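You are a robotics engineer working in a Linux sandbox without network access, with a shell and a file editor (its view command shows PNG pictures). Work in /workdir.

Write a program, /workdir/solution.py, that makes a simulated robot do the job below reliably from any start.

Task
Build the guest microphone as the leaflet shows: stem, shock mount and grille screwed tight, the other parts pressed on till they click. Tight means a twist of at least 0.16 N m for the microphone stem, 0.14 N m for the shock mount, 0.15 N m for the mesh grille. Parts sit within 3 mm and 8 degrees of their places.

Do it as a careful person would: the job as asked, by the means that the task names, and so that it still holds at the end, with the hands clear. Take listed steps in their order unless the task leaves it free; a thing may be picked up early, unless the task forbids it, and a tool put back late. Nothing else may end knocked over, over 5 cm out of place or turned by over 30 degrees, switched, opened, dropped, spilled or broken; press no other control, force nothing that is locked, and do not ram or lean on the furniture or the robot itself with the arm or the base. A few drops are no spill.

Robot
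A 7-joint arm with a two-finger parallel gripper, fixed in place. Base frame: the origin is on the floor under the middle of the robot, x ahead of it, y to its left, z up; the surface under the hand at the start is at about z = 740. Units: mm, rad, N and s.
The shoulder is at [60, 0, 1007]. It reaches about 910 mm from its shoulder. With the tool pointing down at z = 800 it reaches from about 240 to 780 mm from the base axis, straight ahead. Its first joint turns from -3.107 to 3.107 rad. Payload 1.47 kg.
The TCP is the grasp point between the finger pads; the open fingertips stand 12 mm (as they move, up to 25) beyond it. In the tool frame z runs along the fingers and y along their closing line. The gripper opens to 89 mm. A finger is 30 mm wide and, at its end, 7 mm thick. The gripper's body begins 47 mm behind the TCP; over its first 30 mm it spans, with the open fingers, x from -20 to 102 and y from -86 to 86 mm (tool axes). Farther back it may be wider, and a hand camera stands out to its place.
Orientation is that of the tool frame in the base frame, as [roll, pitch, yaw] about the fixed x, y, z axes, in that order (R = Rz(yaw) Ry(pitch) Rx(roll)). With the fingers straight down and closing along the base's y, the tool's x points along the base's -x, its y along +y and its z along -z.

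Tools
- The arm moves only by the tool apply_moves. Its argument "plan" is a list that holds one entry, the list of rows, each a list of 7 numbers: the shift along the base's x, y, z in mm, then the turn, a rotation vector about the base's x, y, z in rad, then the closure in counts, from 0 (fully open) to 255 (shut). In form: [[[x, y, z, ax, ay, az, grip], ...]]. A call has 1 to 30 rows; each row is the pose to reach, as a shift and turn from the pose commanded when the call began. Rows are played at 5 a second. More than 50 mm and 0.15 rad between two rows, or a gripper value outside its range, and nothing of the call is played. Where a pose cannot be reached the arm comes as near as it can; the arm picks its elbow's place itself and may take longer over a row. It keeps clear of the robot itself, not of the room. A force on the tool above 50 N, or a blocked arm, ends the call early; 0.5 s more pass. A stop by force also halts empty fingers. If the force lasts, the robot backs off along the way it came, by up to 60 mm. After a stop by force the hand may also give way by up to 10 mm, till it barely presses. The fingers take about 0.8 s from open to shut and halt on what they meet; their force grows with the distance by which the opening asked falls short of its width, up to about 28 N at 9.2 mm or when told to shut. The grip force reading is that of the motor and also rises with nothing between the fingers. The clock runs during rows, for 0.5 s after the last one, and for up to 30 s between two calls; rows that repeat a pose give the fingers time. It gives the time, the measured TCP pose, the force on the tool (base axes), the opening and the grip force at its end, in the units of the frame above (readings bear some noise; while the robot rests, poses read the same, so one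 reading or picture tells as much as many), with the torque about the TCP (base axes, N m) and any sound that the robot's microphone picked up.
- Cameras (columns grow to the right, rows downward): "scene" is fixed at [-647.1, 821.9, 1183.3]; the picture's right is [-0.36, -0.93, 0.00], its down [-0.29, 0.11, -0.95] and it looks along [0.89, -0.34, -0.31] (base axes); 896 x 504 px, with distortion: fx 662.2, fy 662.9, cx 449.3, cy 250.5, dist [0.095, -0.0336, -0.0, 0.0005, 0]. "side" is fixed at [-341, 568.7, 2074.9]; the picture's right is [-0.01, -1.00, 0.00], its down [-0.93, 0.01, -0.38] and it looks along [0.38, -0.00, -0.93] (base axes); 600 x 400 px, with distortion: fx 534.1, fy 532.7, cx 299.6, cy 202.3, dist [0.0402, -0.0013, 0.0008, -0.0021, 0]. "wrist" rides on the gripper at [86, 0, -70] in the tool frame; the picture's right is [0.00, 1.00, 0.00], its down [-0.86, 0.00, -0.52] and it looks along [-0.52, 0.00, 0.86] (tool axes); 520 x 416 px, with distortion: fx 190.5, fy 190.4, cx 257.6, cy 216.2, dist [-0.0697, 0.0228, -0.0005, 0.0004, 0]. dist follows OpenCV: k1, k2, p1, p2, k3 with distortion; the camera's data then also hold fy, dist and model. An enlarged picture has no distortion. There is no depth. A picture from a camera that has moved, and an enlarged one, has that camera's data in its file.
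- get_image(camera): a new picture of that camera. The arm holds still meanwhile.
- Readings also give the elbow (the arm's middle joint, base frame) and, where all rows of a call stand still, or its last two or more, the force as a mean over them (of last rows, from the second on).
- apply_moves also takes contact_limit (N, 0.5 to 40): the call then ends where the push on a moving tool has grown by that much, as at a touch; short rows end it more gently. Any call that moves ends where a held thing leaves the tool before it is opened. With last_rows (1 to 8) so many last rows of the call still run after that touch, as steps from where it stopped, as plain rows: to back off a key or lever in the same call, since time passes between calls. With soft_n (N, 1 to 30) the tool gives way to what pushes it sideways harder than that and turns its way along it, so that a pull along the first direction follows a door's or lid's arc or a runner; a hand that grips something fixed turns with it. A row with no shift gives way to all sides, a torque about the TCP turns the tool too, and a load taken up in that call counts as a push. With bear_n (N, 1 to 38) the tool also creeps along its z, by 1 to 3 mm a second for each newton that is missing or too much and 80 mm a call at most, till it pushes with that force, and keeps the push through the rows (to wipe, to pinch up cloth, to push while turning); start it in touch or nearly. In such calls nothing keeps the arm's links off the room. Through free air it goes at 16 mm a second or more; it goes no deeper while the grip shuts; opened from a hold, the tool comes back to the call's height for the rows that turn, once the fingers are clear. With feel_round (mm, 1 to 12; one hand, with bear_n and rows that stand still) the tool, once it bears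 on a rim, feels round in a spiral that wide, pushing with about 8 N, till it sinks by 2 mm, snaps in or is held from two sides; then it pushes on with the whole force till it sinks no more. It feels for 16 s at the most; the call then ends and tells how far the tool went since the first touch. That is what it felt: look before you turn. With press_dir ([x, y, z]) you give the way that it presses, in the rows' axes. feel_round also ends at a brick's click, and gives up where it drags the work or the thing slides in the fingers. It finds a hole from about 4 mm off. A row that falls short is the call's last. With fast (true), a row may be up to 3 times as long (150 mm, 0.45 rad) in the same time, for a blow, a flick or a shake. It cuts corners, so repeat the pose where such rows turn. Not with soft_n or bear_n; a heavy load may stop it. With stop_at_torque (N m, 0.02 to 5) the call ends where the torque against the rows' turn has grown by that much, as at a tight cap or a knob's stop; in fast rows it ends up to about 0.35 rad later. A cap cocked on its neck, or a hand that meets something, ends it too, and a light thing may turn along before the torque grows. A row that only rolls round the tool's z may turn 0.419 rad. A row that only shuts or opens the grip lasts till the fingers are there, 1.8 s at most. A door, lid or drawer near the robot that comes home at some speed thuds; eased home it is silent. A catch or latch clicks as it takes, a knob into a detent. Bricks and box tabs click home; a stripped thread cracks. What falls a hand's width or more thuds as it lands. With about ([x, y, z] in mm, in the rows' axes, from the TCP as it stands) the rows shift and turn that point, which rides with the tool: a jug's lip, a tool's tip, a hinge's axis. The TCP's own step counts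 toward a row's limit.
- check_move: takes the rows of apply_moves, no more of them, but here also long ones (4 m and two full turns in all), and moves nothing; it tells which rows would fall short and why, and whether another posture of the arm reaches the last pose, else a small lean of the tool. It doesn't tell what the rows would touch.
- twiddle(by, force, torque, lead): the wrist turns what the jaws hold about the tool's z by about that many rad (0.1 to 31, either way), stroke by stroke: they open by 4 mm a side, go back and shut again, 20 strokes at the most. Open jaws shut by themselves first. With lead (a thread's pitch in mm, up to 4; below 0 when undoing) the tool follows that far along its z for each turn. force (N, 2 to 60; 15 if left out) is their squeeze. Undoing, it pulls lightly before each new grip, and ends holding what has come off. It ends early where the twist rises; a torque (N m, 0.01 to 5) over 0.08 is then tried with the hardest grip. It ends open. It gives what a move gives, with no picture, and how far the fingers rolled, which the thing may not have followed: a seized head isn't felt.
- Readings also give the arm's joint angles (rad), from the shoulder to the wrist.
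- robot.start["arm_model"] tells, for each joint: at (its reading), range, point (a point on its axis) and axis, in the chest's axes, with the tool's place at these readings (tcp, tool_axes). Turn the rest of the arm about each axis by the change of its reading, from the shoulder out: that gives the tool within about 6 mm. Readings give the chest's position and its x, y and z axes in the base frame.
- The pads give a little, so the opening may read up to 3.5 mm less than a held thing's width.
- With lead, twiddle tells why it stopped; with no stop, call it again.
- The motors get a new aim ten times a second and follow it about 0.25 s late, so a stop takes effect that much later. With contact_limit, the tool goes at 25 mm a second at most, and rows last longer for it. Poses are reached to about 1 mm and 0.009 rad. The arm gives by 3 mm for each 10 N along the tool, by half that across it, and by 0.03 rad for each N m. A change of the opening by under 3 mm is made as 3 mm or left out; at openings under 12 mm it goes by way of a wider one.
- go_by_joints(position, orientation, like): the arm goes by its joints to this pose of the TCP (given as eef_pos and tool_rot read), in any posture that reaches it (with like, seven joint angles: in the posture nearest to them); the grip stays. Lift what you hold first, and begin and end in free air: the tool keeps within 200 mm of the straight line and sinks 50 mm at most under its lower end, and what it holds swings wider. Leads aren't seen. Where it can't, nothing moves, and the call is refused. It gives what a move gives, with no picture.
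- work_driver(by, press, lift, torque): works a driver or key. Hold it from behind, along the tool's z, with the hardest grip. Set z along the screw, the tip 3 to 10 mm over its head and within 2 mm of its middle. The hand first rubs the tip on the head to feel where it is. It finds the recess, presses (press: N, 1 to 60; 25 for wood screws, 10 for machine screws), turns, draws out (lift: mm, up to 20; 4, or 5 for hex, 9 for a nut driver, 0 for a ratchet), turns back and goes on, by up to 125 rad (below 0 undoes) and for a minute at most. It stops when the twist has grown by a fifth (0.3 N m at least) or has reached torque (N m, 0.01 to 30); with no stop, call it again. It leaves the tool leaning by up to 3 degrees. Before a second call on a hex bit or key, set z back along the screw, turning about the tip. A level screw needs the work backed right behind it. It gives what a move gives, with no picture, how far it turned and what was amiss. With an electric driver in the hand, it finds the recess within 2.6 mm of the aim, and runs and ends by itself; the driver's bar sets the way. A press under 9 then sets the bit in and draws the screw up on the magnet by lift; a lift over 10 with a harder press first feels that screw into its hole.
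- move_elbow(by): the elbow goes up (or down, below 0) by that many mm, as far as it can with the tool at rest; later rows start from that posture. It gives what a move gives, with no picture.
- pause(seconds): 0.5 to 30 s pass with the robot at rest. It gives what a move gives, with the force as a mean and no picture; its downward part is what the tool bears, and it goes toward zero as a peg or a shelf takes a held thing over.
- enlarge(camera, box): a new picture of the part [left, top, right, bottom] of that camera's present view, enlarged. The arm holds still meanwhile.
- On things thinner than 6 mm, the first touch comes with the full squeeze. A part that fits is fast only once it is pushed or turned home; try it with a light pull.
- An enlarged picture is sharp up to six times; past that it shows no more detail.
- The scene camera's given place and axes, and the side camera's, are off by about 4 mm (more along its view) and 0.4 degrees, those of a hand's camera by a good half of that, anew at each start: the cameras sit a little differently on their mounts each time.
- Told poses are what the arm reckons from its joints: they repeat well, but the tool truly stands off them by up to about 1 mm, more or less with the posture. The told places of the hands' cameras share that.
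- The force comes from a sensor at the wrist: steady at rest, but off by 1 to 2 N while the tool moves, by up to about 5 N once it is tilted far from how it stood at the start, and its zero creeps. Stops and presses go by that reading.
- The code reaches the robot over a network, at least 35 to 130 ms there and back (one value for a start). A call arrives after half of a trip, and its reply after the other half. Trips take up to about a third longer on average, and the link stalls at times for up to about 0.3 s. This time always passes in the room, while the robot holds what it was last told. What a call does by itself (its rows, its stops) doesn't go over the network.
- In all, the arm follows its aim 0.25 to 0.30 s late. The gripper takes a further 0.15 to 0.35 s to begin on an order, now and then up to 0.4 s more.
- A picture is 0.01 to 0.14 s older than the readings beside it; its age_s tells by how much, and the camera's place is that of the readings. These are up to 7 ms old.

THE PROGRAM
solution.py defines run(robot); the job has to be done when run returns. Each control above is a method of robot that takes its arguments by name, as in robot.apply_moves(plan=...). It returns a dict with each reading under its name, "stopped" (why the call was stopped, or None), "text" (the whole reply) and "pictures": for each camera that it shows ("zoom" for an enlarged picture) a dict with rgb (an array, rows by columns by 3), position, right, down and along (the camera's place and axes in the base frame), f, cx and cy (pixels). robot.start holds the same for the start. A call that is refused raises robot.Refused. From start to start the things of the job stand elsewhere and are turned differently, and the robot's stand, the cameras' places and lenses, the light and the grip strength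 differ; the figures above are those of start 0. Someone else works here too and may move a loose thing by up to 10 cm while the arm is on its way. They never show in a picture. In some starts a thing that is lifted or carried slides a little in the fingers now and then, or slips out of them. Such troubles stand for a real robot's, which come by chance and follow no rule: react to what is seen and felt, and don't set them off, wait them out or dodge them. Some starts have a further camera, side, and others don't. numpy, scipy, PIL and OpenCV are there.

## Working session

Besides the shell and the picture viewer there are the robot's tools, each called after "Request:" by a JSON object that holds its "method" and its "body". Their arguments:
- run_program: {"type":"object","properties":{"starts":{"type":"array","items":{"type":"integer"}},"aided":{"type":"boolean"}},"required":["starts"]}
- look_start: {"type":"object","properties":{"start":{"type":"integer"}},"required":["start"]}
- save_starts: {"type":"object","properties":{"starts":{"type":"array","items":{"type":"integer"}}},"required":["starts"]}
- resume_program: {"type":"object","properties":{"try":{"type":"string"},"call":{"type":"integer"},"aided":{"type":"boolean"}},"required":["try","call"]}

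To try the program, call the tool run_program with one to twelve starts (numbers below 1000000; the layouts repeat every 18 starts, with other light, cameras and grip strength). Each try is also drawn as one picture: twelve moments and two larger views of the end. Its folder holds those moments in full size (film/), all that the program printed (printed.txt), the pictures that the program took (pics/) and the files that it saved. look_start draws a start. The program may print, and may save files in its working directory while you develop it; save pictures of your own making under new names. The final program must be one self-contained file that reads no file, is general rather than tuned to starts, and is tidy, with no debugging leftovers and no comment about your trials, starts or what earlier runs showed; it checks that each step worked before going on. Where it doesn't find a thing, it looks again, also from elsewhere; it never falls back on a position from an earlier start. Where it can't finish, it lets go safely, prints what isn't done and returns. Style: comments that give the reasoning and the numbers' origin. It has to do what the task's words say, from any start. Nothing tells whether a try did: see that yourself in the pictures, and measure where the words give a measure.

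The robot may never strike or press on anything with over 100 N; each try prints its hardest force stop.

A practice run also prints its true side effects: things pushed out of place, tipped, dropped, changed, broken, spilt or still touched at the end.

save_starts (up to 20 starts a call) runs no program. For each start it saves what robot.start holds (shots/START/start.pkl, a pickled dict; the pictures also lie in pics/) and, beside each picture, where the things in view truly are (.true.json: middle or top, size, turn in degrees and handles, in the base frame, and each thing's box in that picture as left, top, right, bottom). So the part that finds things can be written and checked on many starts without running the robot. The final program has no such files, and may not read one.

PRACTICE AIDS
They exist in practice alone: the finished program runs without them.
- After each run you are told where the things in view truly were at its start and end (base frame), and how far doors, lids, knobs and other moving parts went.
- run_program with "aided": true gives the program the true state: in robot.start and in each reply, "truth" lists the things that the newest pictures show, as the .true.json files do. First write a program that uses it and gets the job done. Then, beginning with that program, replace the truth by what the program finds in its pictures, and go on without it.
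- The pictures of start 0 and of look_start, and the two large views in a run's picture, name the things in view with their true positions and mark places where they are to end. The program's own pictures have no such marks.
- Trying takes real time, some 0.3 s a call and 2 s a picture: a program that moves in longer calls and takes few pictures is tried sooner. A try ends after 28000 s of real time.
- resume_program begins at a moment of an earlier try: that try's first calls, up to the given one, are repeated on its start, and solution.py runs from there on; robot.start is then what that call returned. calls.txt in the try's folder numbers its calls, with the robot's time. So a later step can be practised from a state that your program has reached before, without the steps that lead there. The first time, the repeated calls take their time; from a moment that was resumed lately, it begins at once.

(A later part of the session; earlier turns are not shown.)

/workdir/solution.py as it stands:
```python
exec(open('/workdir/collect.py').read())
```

```bash
cd /workdir && sed -n 5,60p runs/016_start11/solution.py | cut -c1-230; cut -c1-260 runs/016_start11/printed.txt | sed 's/time_s: [0-9.]*; //; s/moment: \[[^]]*\]; //' | head -50; ls runs/016_start11/pics | grep png
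```

```text
    a=resume(robot,11); t0=time.time()
    X=np.array([465.1,52.0,0]); a.grip(cnt(14))
    a.go(X+Z*(984+25+4)); a.go(X+Z*(984+25-8),contact_limit=2,tag='touch')
    for f in (5,10,15,20,25,30):
        r=a.rel((0,0,0),hold=6,bear_n=f,soft_n=1,tag='bear %d'%f); a.tr('foam cover')
        if r.get('heard'): break
    a.go(a.p+Z*60); a.tr('foam cover')
    R=down(0)@np.eye(3); R=down(np.pi)   # camera on the far side
    p=np.array([475,320,968-28+tip(13)]); a.grip(cnt(40))
    a.goj(p+Z*90,R,'over'); a.img(); a.go(p,R,tag='at'); a.grip(255,'grip'); a.tr('pop screen'); a.img()
    a.go(p+Z*45,R,tag='lift'); a.img(); a.zoom(a.p-Z*200,25); a.zoom(a.p-Z*200,25,'scene'); a.tr('pop screen')
    p=np.array([465,128,p[2]+34]); a.go(p+Z*11,R); a.go(p+Z*2,R,tag='above'); a.zoom(a.p-Z*215,25); a.tr('pop screen')
    a.go(p-Z*20,R,contact_limit=2,tag='touch'); a.tr('pop screen'); a.zoom(a.p-Z*200,25,'scene')
    for f in (5,10,15,20,25,30):
        r=a.rel((0,0,0),hold=6,bear_n=f,soft_n=1,tag='bear %d'%f); a.tr('pop screen')
        if r.get('heard'): break
    a.rel((0,0,0),hold=6,bear_n=1,soft_n=1); a.grip(cnt(40)); a.go(a.p+Z*60); a.tr('pop screen')
    a.dump()
-- touch | eef_pos: [465.8, 52.4, 1009.3]; force: [-0.5, -0.7, 1.6]; gripper_width: 13.7; stopped in row 1: the force on the tool changed by as much as was asked
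-- bear 5 | eef_pos: [466.1, 52.3, 1008.8]; force: [0.2, -0.6, 4.7]; mean force: [0.1, -0.54, 4.19]; gripper_width: 13.7
   TRUTH foam cover [465.0, 52.0, 954.0] 109.0 1 [924.0, 984.0]
-- bear 10 | eef_pos: [466.3, 52.6, 1007.6]; force: [-0.3, -0.7, 10.2]; mean force: [-0.22, -0.56, 8.64]; gripper_width: 13.7; heard: snap
   TRUTH foam cover [465.0, 52.0, 953.0] 109.0 0 [924.0, 982.0]
   TRUTH foam cover [465.0, 52.0, 954.0] 109.0 0 [925.0, 983.0]
ik [ 0.66  0.16 -0.    1.6  -0.    1.39  0.66]
-- over | eef_pos: [475.0, 320.3, 1054.3]; force: [-0.6, -0.7, 0.3]; gripper_width: 39.5
    q [0.501, 0.161, 0.171, 1.597, -0.023, 1.389, 0.675]
-- at | eef_pos: [474.5, 319.6, 965.2]; force: [-0.2, -0.2, 0.6]; gripper_width: 39.5
-- grip | eef_pos: [474.5, 319.8, 965.3]; force: [-0.3, -0.5, 0.6]; mean force: [-0.19, -0.43, 0.59]; gripper_width: 7.6
   TRUTH pop screen [475.0, 320.0, 857.0] -90.0 0 [746.0, 968.0]
-- lift | eef_pos: [475.7, 320.3, 1009.8]; force: [-0.6, -0.2, 0.0]; gripper_width: 7.6
   TRUTH pop screen [475.0, 320.0, 903.0] -90.0 1 [791.0, 1014.0]
-- above | eef_pos: [465.4, 128.4, 1001.7]; force: [-0.4, -0.4, 0.3]; gripper_width: 7.6
   TRUTH pop screen [465.0, 128.0, 894.0] -90.0 0 [782.0, 1005.0]
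-- touch | eef_pos: [466.0, 128.1, 985.0]; force: [-0.2, -0.7, 0.9]; gripper_width: 7.6; stopped in row 1: the force on the tool changed by as much as was asked
   TRUTH pop screen [466.0, 128.0, 877.0] -90.0 0 [765.0, 988.0]
-- bear 5 | eef_pos: [466.2, 128.4, 984.9]; force: [-0.5, -0.4, 5.6]; mean force: [-0.25, -0.69, 3.93]; gripper_width: 7.6
   TRUTH pop screen [466.0, 128.0, 877.0] -90.0 0 [765.0, 988.0]
-- bear 10 | eef_pos: [466.9, 128.7, 984.4]; force: [-0.7, -0.4, 9.8]; mean force: [-0.82, -0.45, 8.93]; gripper_width: 7.6
   TRUTH pop screen [466.0, 128.0, 876.0] -90.0 1 [765.0, 988.0]
-- bear 15 | eef_pos: [466.8, 128.9, 983.4]; force: [-2.9, -0.5, 14.2]; mean force: [-1.18, -0.51, 13.27]; gripper_width: 7.6; heard: snap
   TRUTH pop screen [466.0, 128.0, 876.0] -90.0 0 [764.0, 987.0]
   TRUTH pop screen [465.0, 128.0, 876.0] -90.0 0 [765.0, 987.0]
221_side.png
227_side.png
229_side.png
231_side.png
234_wrist.png
238_side.png
239_wrist.png
241_wrist.png
242_zoom.png
243_zoom.png
244_side.png
247_zoom.png
248_side.png
250_side.png
251_zoom.png
253_side.png
255_side.png
257_side.png
261_side.png
```

```bash
cd /workdir && ls && wc -l src/* && cat src/a_geometry.py src/b_things.py
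```

```text
__pycache__
cal.pkl
col.pkl
collect.py
d0.txt
d1.txt
data.py
dev.py
dims.py
dims2.py
lib0.py
meas.py
mont.py
pics
poses.pkl
runs
shots
showdata.py
solution.py
src
start0
survey.py
t1.py
t2.py
t2.txt
t3.py
t4.py
t5.py
v
   96 src/a_geometry.py
  234 src/b_things.py
  235 src/c_arm.py
  277 src/d_vision.py
  842 total
from dataclasses import dataclass
from functools import cached_property

import cv2
import numpy as np
from scipy.spatial.transform import Rotation


class Setback(Exception):
    """A step did not work out; the caller may look again and retry."""


# ----------------------------------------------------------------------------------------------
# Poses: 4 x 4 matrices in mm, one or a stack of them
# ----------------------------------------------------------------------------------------------

EX, EY, UP = np.eye(3)


def pose(position=(0, 0, 0), turn=(0, 0, 0)):
    """The pose at a position, turned by a rotation vector."""
    position, turn = np.broadcast_arrays(np.asarray(position, float), np.asarray(turn, float))
    result = np.zeros(position.shape[:-1] + (4, 4))
    matrices = Rotation.from_rotvec(np.array(turn).reshape(-1, 3)).as_matrix()
    result[..., :3, :3] = matrices.reshape(turn.shape + (3,))
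    result[..., :3, 3] = position
    result[..., 3, 3] = 1
    return result


def turned(axis, angles):
    return pose(turn=np.multiply.outer(angles, axis))


def shifted(frame, shift):
    return pose(shift) @ frame


def place_of(frame):
    return frame[..., :3, 3]


def axis_of(frame):
    return frame[..., :3, 2]


def heading_of(frame):
    return np.arctan2(frame[..., 1, 0], frame[..., 0, 0])


def tilt_of(frame):
    return np.arccos(np.clip(frame[..., 2, 2], -1, 1))


def carry(frame, points):
    """Points given in a frame (or in each of a stack of frames), in the frame's parent."""
    return points @ np.swapaxes(frame[..., :3, :3], -1, -2) + frame[..., None, :3, 3]


def step_between(start, end):
    """Shift and rotation vector, in the base's axes, that lead from one pose to another."""
    turn = end[..., :3, :3] @ np.swapaxes(start[..., :3, :3], -1, -2)
    vector = Rotation.from_matrix(turn.reshape(-1, 3, 3)).as_rotvec().reshape(turn.shape[:-1])
    return np.concatenate([place_of(end) - place_of(start), vector], axis=-1)


def stepped(start, step):
    result = pose(turn=step[..., 3:]) @ start
    result[..., :3, 3] = place_of(start) + step[..., :3]
    return result


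def length(vectors):
    return np.linalg.norm(vectors, axis=-1)


def unit(vectors):
    return vectors / np.maximum(length(vectors), 1e-9)[..., None]


def wrapped(angles):
    return (angles + np.pi) % (2 * np.pi) - np.pi


def full_circle(count):
    return np.arange(count) * 2 * np.pi / count


def grid(*axes):
    return np.stack(np.meshgrid(*axes, indexing="ij"), axis=-1).reshape(-1, len(axes))


def midpoints(span, spacing):
    """Evenly spread fractions of a span, about one for each spacing."""
    count = max(1, round(span / spacing))
    return (np.arange(count) + 0.5) / count


# ----------------------------------------------------------------------------------------------
# Shapes: one description serves to see a thing and to keep clear of it
# ----------------------------------------------------------------------------------------------

BOARD, WOOD, STEEL, BLACK, GREY, WHITE, BLUE, GOLD, ORANGE, CAVITY = range(10)


class Loft:
    """A rectangular core (none, for a round thing), swept up z with a changing radius round it.

    The profile lists (radius, height, colour of the surface that ends there), from the middle of
    the underside to the middle of the top. A hole is drawn as a dark disc over its mouth.
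    """

    def __init__(self, profile, core=(0, 0), at=(0, 0, 0), turn=(0, 0, 0)):
        self.frame, self.core = pose(at, turn), np.array(core, float)
        self.corners = np.array([(0, profile[0][1])] + [corner[:2] for corner in profile], float)
        self.colours = [corner[2] for corner in profile]
        self.inner, self.outward = self._ring()
        along = unit(np.diff(self.corners, axis=0))
        self.normals = [self.outward * rise - UP * spread for spread, rise in along]

    def _ring(self):
        """Points round the core, and the outward direction at each."""
        inner, angles = [], []
        signs = np.array([[1, 1], [-1, 1], [-1, -1], [1, -1], [1, 1]])
        for quarter, (here, onward) in enumerate(zip(signs * self.core, signs[1:] * self.core)):
            side = np.linspace(here, onward, int(length(onward - here) / 2) + 1)[1:]
            inner += [here] * 17 + list(side)
            angles += list(quarter + np.arange(17) / 16) + [quarter + 1] * len(side)
        angles, flat = np.array(angles) * np.pi / 2, np.zeros(len(angles))
        return np.c_[inner, flat], np.c_[np.cos(angles), np.sin(angles), flat]

    def _rim(self, index):
        radius, height = self.corners[index]
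        return self.inner * (radius > 0) + self.outward * radius + UP * height

    def _rows(self, band, spacing):
        low, high = self._rim(band), self._rim(band + 1)
        return [low + (high - low) * t for t in midpoints(length(high - low).max(), spacing)]

    @staticmethod
    def _thinned(row, spacing):
        along = np.append(0, np.cumsum(length(np.diff(row, axis=0))))
        return np.searchsorted(along, midpoints(along[-1], spacing) * along[-1])

    def _placed(self, points, directions, *numbers):
        columns = [carry(self.frame, points)] + [d @ self.frame[:3, :3].T for d in directions]
        return np.column_stack(columns + [np.broadcast_to(n, len(points)) for n in numbers])

    def spots(self, spacing):
        """Surface samples as rows of point, normal, colour and area."""
        for band, colour in enumerate(self.colours):
            rows = self._rows(band, spacing)
            width = length(self._rim(band + 1) - self._rim(band)).mean() / len(rows)
            for row in rows:
                keep = self._thinned(row, spacing)
                area = width * length(np.diff(row, axis=0)).sum() / len(keep)
                yield self._placed(row[keep], [self.normals[band][keep]], colour, area)

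    def edges(self, spacing):
        """Edge samples as rows of point, tangent, the two faces' normals, and whether the edge
        shows as a line when it is not on the outline."""
        for index in range(1, len(self.colours)):
            rim, below, above = self._rim(index), self.normals[index - 1], self.normals[index]
            keep = self._thinned(rim, min(spacing, 0.35 * (self.corners[index, 0] + self.core[0])))
            marked = self.colours[index - 1] != self.colours[index] or below[0] @ above[0] < 0.3
            tangents = np.cross(UP, self.outward[keep])
            yield self._placed(rim[keep], [tangents, below[keep], above[keep]], marked)
        for band, normals in enumerate(self.normals):
            if self.corners[band + 1, 1] - self.corners[band, 1] > 2.5:  # a wall can be an outline
                bends = length(np.roll(normals, -1, axis=0) - normals) > 1e-6
                tangents = unit(self._rim(band + 1) - self._rim(band))[bends]
                faces = [normals[bends], np.roll(normals, -1, axis=0)[bends]]
                for row in self._rows(band, spacing):
                    yield self._placed(row[bends], [tangents, *faces], False)

    def distance(self, points):
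        """Distance from the solid, below zero inside it."""
        local = carry(np.linalg.inv(self.frame), points)
        beyond = np.abs(local[:, :2]) - self.core
        radial = length(np.maximum(beyond, 0)) + np.minimum(beyond.max(1), 0)
        least = np.full(len(points), np.inf)
        for (r0, z0), (r1, z1) in zip(self.corners, self.corners[1:]):
            if z1 > z0:
                height = np.clip(local[:, 2], z0, z1)
                aside = radial - np.interp(height, (z0, z1), (r0, r1))
                over = local[:, 2] - height
                least = np.minimum(least, np.where(over, np.hypot(aside.clip(0), over), aside))
        return least


def block(size, colour, top=None, **placing):
    """A box that stands on its origin."""
    profile = [(0.2, 0, colour), (0.2, size[2], colour), (0, size[2], top or colour)]
    return Loft(profile, core=np.array(size[:2]) / 2 - 0.2, **placing)


def farthest_out(points):
    """The points that stand out in some direction; they span the outline from any side."""
    directions = np.random.default_rng(0).normal(size=(400, 3))
    return np.unique(points[np.argmax(directions @ points.T, axis=1)], axis=0)


class Shape:
    def __init__(self, *lofts, spacing=2.5):
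        self.lofts = lofts
        spots = np.concatenate([row for loft in lofts for row in loft.spots(spacing)])
        # 300 spots, drawn by area, are enough to score a pose by its colours.
        draw = np.random.default_rng(0).choice(len(spots), 300, p=spots[:, 7] / spots[:, 7].sum())
        self.spots, self.normals = spots[draw, :3], spots[draw, 3:6]
        self.colours = spots[draw, 6].astype(int)
        edges = [np.concatenate(list(loft.edges(spacing))) for loft in lofts]
        self.hulls = [farthest_out(rows[:, :3]) for rows in edges]
        edges = np.concatenate(edges)
        self.edges, self.tangents, self.before, self.after = np.split(edges[:, :12], 4, axis=1)
        self.marked = edges[:, 12] > 0
        self.centre = (self.edges.min(0) + self.edges.max(0)) / 2
        self.radius = length(self.edges - self.centre).max()
        self.extremes = farthest_out(self.edges)

    def distance(self, frame, points):
        local = carry(np.linalg.inv(frame), points.reshape(-1, 3))
        least = length(local - self.centre) - self.radius
        near = least < 65  # beyond that the enclosing ball is good enough
        least[near] = np.min([loft.distance(local[near]) for loft in self.lofts], axis=0)
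        return least.reshape(points.shape[:-1])


# ----------------------------------------------------------------------------------------------
# The things. Sizes in mm are measured from close pictures.
# ----------------------------------------------------------------------------------------------

TABLE_Z = 740.0
BOARD_Z = 746.0
BOARD_SIZE = np.array([580.0, 260.0])
STUD_AT = np.array([28.0, 0.0, 0.0])  # on the foot
SOCKET_AT = np.array([-48.0, 0.0, 0.0])

BOARD_SHAPE = Shape(block((*BOARD_SIZE, BOARD_Z - TABLE_Z), BOARD), spacing=8)
HOLDER_SHAPE = Shape(block((32, 40, 16), GREY))
LEAFLET_SHAPE = Shape(block((420, 306, 1), WHITE, at=(0, 76.5, 132.5), turn=EX * np.pi / 3),
                      spacing=8)
FOOT_SHAPE = Shape(
    Loft([(24, 0, BLACK), (26, 4, BLACK), (26, 15, BLACK), (25, 18, BLACK), (0, 18, GREY)],
         core=(54, 26)),
    block((18, 26, 16), BLACK, top=WHITE, at=SOCKET_AT + UP * 18),
    block((4.7, 12.8, 0.05), WHITE, top=BLACK, at=SOCKET_AT + UP * 34),
    Loft([(3.75, 18, STEEL), (3.75, 28, STEEL), (3, 29, STEEL), (0, 29, WHITE)], at=STUD_AT))
STEM_SHAPE = Shape(Loft([
    (15, 0, STEEL), (15, 19.5, STEEL), (8, 19.5, STEEL), (8, 56, STEEL), (11, 56, STEEL),
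    (11, 60, STEEL), (3.75, 60, STEEL), (3.75, 70, STEEL), (0, 70, STEEL)]))
MOUNT_SHAPE = Shape(Loft([
    (15, 0, BLACK), (15, 14, BLACK), (29, 14, BLACK), (29, 43, BLACK), (28, 44, BLACK),
    (23, 44, GREY), (0, 44, BLACK)]))
BODY_SHAPE = Shape(Loft([
    (19, 0, BLUE), (21, 2, BLUE), (21, 34, BLUE), (21, 36, STEEL), (21, 71, BLUE), (21, 80, STEEL),
    (17.5, 80, BLUE), (17.5, 87, STEEL), (3.5, 87, STEEL), (3.5, 95, GOLD), (0, 95, GOLD)]))
CAPSULE_SHAPE = Shape(Loft([
    (4, 0, BLACK), (11, 0, GOLD), (11.5, 0.5, GOLD), (11.5, 21, GOLD), (10.5, 22, GOLD),
    (9, 22, GOLD), (0, 22, WHITE)]), spacing=1.8)
GRILLE_SHAPE = Shape(Loft([
    (18, 0, BLACK), (21, 0, STEEL), (21.5, 39, GREY), (19.5, 45, STEEL), (0, 46, WHITE)]))
FOAM_SHAPE = Shape(Loft([
    (22, 0, CAVITY), (27, 0, ORANGE), (29, 2, ORANGE), (29, 45, ORANGE), (28.3, 50, ORANGE),
    (26, 54.5, ORANGE), (19, 57.3, ORANGE), (0, 58, ORANGE)]))
SCREEN_SHAPE = Shape(
    block((4, 12, 16), STEEL),
    block((12.5, 16, 26.5), BLACK, at=UP * 16),
    Loft([(2.75, 42.5, STEEL), (2.75, 142, STEEL), (0, 142, STEEL)]),
    Loft([(35, -4, GREY), (39, -4, BLACK), (40, -3, BLACK), (40, 3, BLACK), (39, 4, BLACK),
          (35, 4, BLACK), (0, 4, GREY)], at=UP * 182, turn=EY * np.pi / 2))


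def stances(shape, *turns):
    """The shape turned in these ways, resting on the ground with its middle over the origin."""
    poses = np.concatenate([np.reshape(turn, (-1, 4, 4)) for turn in turns]) @ pose(-shape.centre)
    return shifted(poses, -np.outer(carry(poses, shape.extremes)[..., 2].min(1), UP))


def round_stances(shape):
    lying = turned(UP, full_circle(16)) @ turned(EY, np.pi / 2)
    return stances(shape, np.eye(4), turned(EY, np.pi), lying)


@dataclass(eq=False)
class Thing:
    name: str
    shape: Shape
    stances: np.ndarray = None  # the ways in which it may be found resting
    blob: float = 0.0  # radius of the patch of its colours that it makes from above
    shake: tuple = (5, 5, 3, 0.15, 0.15, 0.15)  # how far off (mm, rad) a guess at its pose may be
    pose: np.ndarray = None  # None while its place is not known

    @property
    def centre(self):
        return carry(self.pose, self.shape.centre[None])[0]


CELL = 4.0  # of the maps from above, which cover all that the arm can reach
MAP_CORNER = np.array([-900.0, -900.0])
MAP = grid(np.arange(480), np.arange(480)).reshape(480, 480, 2) * CELL + MAP_CORNER
CLUTTER_Z = TABLE_Z + 110  # unknown things count as this high; a heap of cloth is about 90


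class Room:
    """Where things are believed to be."""

    def __init__(self, things):
        self.board = Thing("work board", BOARD_SHAPE)
        self.things = things
        self.clutter = np.full(MAP.shape[:2], 1000.0)  # distance from anything unknown

    def known(self, but=()):
        return [thing for thing in self.things if thing.pose is not None and thing not in but]

    def beyond_board(self, points):
        """How far points lie outside the board's edge; below zero over the board."""
        local = carry(np.linalg.inv(self.board.pose), points.reshape(-1, 3))
        return (np.abs(local[:, :2]) - BOARD_SIZE / 2).max(1).reshape(points.shape[:-1])

    def ground(self, points):
        return np.where(self.beyond_board(points) < 0, BOARD_Z, TABLE_Z)

    def distance(self, points, ignore=()):
        """Distance of points from the nearest thing that stands on the table or the board."""
        cells = ((points[..., :2] - MAP_CORNER) / CELL).round().astype(int).clip(0, len(MAP) - 1)
        least = np.hypot(self.clutter[cells[..., 0], cells[..., 1]],
                         (points[..., 2] - CLUTTER_Z).clip(0))
        for thing in self.known(ignore):
            least = np.minimum(least, thing.shape.distance(thing.pose, points))
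        return least
```

```bash
cd /workdir && cat src/c_arm.py
```

```text
# ----------------------------------------------------------------------------------------------
# The arm
# ----------------------------------------------------------------------------------------------

FULL_OPENING = 89.0
FINGER_HALF_WIDTH = 15.0
HAND_DOWN = turned(EY, np.pi)  # fingers down; the camera is on the -x side and looks along +x
SAFE_Z = 1040.0  # TCP height at which the fingertips pass 10 mm or more over the leaflet


def tip_reach(opening):
    """How far the fingertips stand beyond the TCP: 12 mm open, 25 shut, on 55 mm links."""
    return np.sqrt(55.0 ** 2 - (opening / 2 - 9.0) ** 2) - 30.0


def box_points(x, y, z, spacing):
    """Points on the faces of a box with the given ranges."""
    axes = [np.linspace(a, b, int(np.ceil(abs(b - a) / spacing)) + 1) for a, b in (x, y, z)]
    points = grid(*axes)
    return points[np.any((points == points.min(0)) | (points == points.max(0)), axis=1)]


def hand_points(opening):
    """The hand's outside in the tool frame, from the data sheet and from pictures of it."""
    tip, pad = tip_reach(opening), opening / 2
    width = (-FINGER_HALF_WIDTH, FINGER_HALF_WIDTH)
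    finger = np.concatenate([
        box_points(width, (pad, pad + 7), (tip - 16, tip), 8),
        box_points(width, (pad, pad + 14), (tip - 60, tip - 28), 16),
        box_points((-12, 12), (pad + 14, pad + 42), (-90, tip - 60), 24),  # knuckle
    ])
    return np.concatenate([
        finger, finger * [1, -1, 1],
        box_points((-24, 24), (-48, 48), (-75, -47), 24),  # palm
        box_points((-38, 38), (-52, 52), (-150, -95), 28),  # housing
        box_points((-38, 38), (-58, 58), (-200, -170), 39),  # flange and its plug
        box_points((72, 104), (-17, 17), (-102, -60), 17),  # camera
        box_points((50, 80), (-15, 15), (-135, -115), 30),  # its bracket
    ])


class Kinematics:
    """The arm's joints, for many poses at once, with the elbow upright (third joint at zero)."""

    def __init__(self, start):
        model = start["arm_model"]
        chest = pose(start["chest position"])
        chest[:3, :3] = np.transpose(start["chest axes"])
        tool = pose(model["tcp"])
        tool[:3, :3] = np.transpose(model["tool_axes"])
        self.tool = chest @ tool
        self.readings = np.array(model["at"])
        self.points = carry(chest, np.array(model["point"]))
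        self.axes = unit(np.array(model["axis"]) @ chest[:3, :3].T)
        # The arm swings its elbow out when a joint nears a stop, so plans stay 0.2 rad off the
        # stops, and off the straight wrist (sixth joint at zero), where it would flip.
        self.low, self.high = (np.array(model["range"]) + [0.2, -0.2]).T
        self.low[3], self.low[5], self.high[3] = 0.45, 0.3, 3.08

    def forward(self, joints):
        """Tool poses, and a point and the direction of each joint's axis."""
        frame = np.tile(np.eye(4), (len(joints), 1, 1))
        points, axes = [], []
        for point, axis, change in zip(self.points, self.axes, (joints - self.readings).T):
            points.append(carry(frame, point[None])[:, 0])
            axes.append(frame[:, :3, :3] @ axis)
            frame = frame @ pose(point) @ turned(axis, change) @ pose(-point)
        return frame @ self.tool, np.stack(points, axis=1), np.stack(axes, axis=1)

    def follow(self, tools, seed):
        """Joint angles near the seed for each tool pose (damped least squares), and which fit."""
        joints = np.array(np.broadcast_to(seed, (len(tools), 7)))
        joints[:, 0] += joints[:, 2]
        joints[:, 2] = 0
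        scale = np.array([1 / 300] * 3 + [1] * 3)  # 300 mm weigh as much as a radian
        active = np.arange(len(tools))
        for _ in range(40):
            reached, points, axes = self.forward(joints[active])
            error = step_between(reached, tools[active]) * scale
            far = length(error) > 5e-4
            if not far.any():
                return joints, np.ones(len(tools), bool)
            levers = np.cross(axes, place_of(reached)[:, None] - points)
            jacobian = (np.concatenate([levers, axes], axis=2) * scale)[far]
            jacobian[:, 2] = 0
            normal = jacobian @ np.swapaxes(jacobian, 1, 2) + 1e-3 * np.eye(7)
            change = np.linalg.solve(normal, jacobian @ error[far, :, None])[..., 0]
            active = active[far]
            joints[active] += change / np.maximum(1, np.abs(change).max(1, keepdims=True) / 0.4)
        return joints, ~np.isin(np.arange(len(tools)), active)

    def solve(self, tools):
        """Joint angles for each tool pose, and which of them are usable."""
        away = place_of(tools) - 250 * axis_of(tools) - self.points[0]  # shoulder to wrist
        seed = np.tile([0.0, 0.3, 0.0, 1.7, 0.0, 1.2, 0.0], (len(tools), 1))
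        seed[:, 0] = np.arctan2(away[:, 1], away[:, 0])
        seed[:, 6] = wrapped(seed[:, 0] - heading_of(tools))
        joints, fits = self.follow(tools, seed)
        joints[:, [0, 4, 6]] = wrapped(joints[:, [0, 4, 6]])
        return joints, fits & np.all((joints > self.low) & (joints < self.high), axis=1)

    def link_centres(self, joints):
        """Centres of balls of 60 mm radius that hold the elbow, the forearm and the wrist."""
        tools, points, axes = self.forward(joints)
        forearm = [points[:, 5] - axes[:, 4] * back for back in range(0, 350, 57)]
        return np.stack(forearm + [points[:, 3], points[:, 6],
                                   place_of(tools) - 240 * axis_of(tools)], axis=1)


class Arm:
    """Moves the hand through what is known of the room, and keeps the last readings."""

    def __init__(self, robot, room):
        self.robot, self.room = robot, room
        self.kinematics = Kinematics(robot.start)
        self.asked_opening = FULL_OPENING
        self.held = None  # the thing in the fingers
        self.hold = None  # its pose in the tool frame
        self.read(robot.start)

    def read(self, reply):
        self.reply = reply
        turn = Rotation.from_euler("xyz", reply["tool_rot"]).as_rotvec()
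        self.tool = pose(reply["eef_pos"], turn)
        self.joints = np.array(reply["joint angles"])
        self.opening = reply["gripper_width"]
        if self.held:
            self.held.pose = self.tool @ self.hold

    def play(self, steps, **options):
        """Runs rows (shift and turn from here) and tells whether a stop ended them."""
        closure = np.clip(255 * (1 - self.asked_opening / FULL_OPENING), 0, 255)
        rows = [[*map(float, step), float(closure)] for step in steps]
        self.read(self.robot.apply_moves(plan=[rows], **options))
        stop = self.reply["stopped"] or ""
        if "left the tool" in stop:
            raise Setback("it slipped out of the fingers")
        if "passed its limit" in stop or "blocked" in stop:
            raise Setback("the hand met something")
        return bool(stop)

    def set_opening(self, opening):
        self.asked_opening = opening
        self.play(np.zeros((1, 6)))

    def glide(self, *legs):
        """Runs along chains of close poses, easing off at the end of each chain."""
        path = np.concatenate([self._eased(leg) for leg in legs])
        while len(path):
            steps = step_between(self.tool, path[:30])
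            # Rotation vectors jump at half a turn, so a call ends short of that.
            count = int(np.argmax(np.append(length(steps[:, 3:]) > 2.4, True)))
            self.play(steps[:count])
            path = path[count:]

    @staticmethod
    def _eased(leg):
        steps = step_between(leg[:-1], leg[1:])
        # A row may go 50 mm and 0.15 rad; the rest is room for the arm's lag.
        cost = np.maximum(length(steps[:, :3]) / 45, length(steps[:, 3:]) / 0.115) + 1e-9
        along = np.append(0, np.cumsum(cost))
        paces = np.array([0.5] + [1.0] * max(0, int(np.ceil(along[-1] - 1.3))) + [0.6, 0.2])
        marks = np.interp(np.cumsum(paces) / paces.sum() * along[-1], along, np.arange(len(leg)))
        index = np.minimum(marks.astype(int), len(steps) - 1)
        return stepped(leg[index], steps[index] * (marks - index)[:, None])

    def slide(self, target):
        """A straight move."""
        self.glide(np.stack([self.tool, target]))

    def feel(self, target, force=4.0):
        """A slow straight move that ends at a touch; tells whether it did."""
        step = step_between(self.tool, target)
        count = int(np.ceil(max(length(step[:3]) / 20, length(step[3:]) / 0.1)))
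        return self.play(np.outer(np.arange(1, count + 1) / count, step), contact_limit=force)

    def moving_points(self, opening):
        points = hand_points(opening)
        if self.held:
            points = np.concatenate([points, carry(self.hold, self.held.shape.spots)])
        return points

    def clearance(self, tools, joints, points, ignore=()):
        """The least gap, for each pose, between the room and the arm with these tool points."""
        ignore = (*ignore, self.held)
        links = self.room.distance(self.kinematics.link_centres(joints), ignore) - 60
        hand = carry(tools, points)
        column = length(hand[..., :2] - self.kinematics.points[0, :2]) - 75  # the arm's own foot
        return np.minimum(links.min(1), np.minimum(self.room.distance(hand, ignore), column).min(1))

    def route(self, target):
        """Legs of the lowest free way to a pose: up, across by the joints, down. Or None."""
        kinematics = self.kinematics
        (goal,), (usable,) = kinematics.solve(target[None])
        if not usable:
            return None
        points = self.moving_points(self.opening)
        heights = np.array([self.tool[2, 3], target[2, 3]])
        for level in np.arange(heights.min(), max(SAFE_Z + 260, heights.max() + 1), 35):
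            rises = np.maximum(level - heights, 0)
            ups = [shifted(end, np.outer(np.linspace(0, rise, int(rise / 15) + 2), UP))
                   for end, rise in zip((self.tool, target), rises)]
            (first, first_fits), (last, last_fits) = (
                kinematics.follow(up, seed) for up, seed in zip(ups, (self.joints, goal)))
            if not (first_fits.all() and last_fits.all()):
                return None
            count = int(np.abs(last[-1] - first[-1]).max() / 0.025) + 2
            middle = np.linspace(first[-1], last[-1], count)
            across = kinematics.forward(middle)[0]
            gaps = [self.clearance(tools, joints, points)
                    for tools, joints in ((ups[0], first), (across, middle), (ups[1], last))]
            # 18 mm of air on the way; near its ends, no less than they have themselves.
            needed = [min(18, gaps[0][0] - 2), 18, min(18, gaps[2][0] - 2)]
            if all(gap.min() >= least for gap, least in zip(gaps, needed)):
                across[0], across[-1] = ups[0][-1], ups[1][-1]
                legs = (ups[0], across, ups[1][::-1])
                return [leg for leg, wanted in zip(legs, (rises[0], 1, rises[1])) if wanted]
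        return None

    def allows(self, path):
        """Asks the robot whether it can follow these poses without meeting itself."""
        picks = path[np.unique(np.linspace(0, len(path) - 1, 20).round().astype(int))]
        rows = [[*map(float, step), 0.0] for step in step_between(self.tool, picks)]
        try:
            return "fall short" not in self.robot.check_move(plan=[rows])["text"]
        except self.robot.Refused:
            return False

    def travel(self, target):
        legs = self.route(target)
        if legs is None:
            raise Setback("there is no free way")
        self.glide(*legs)
```

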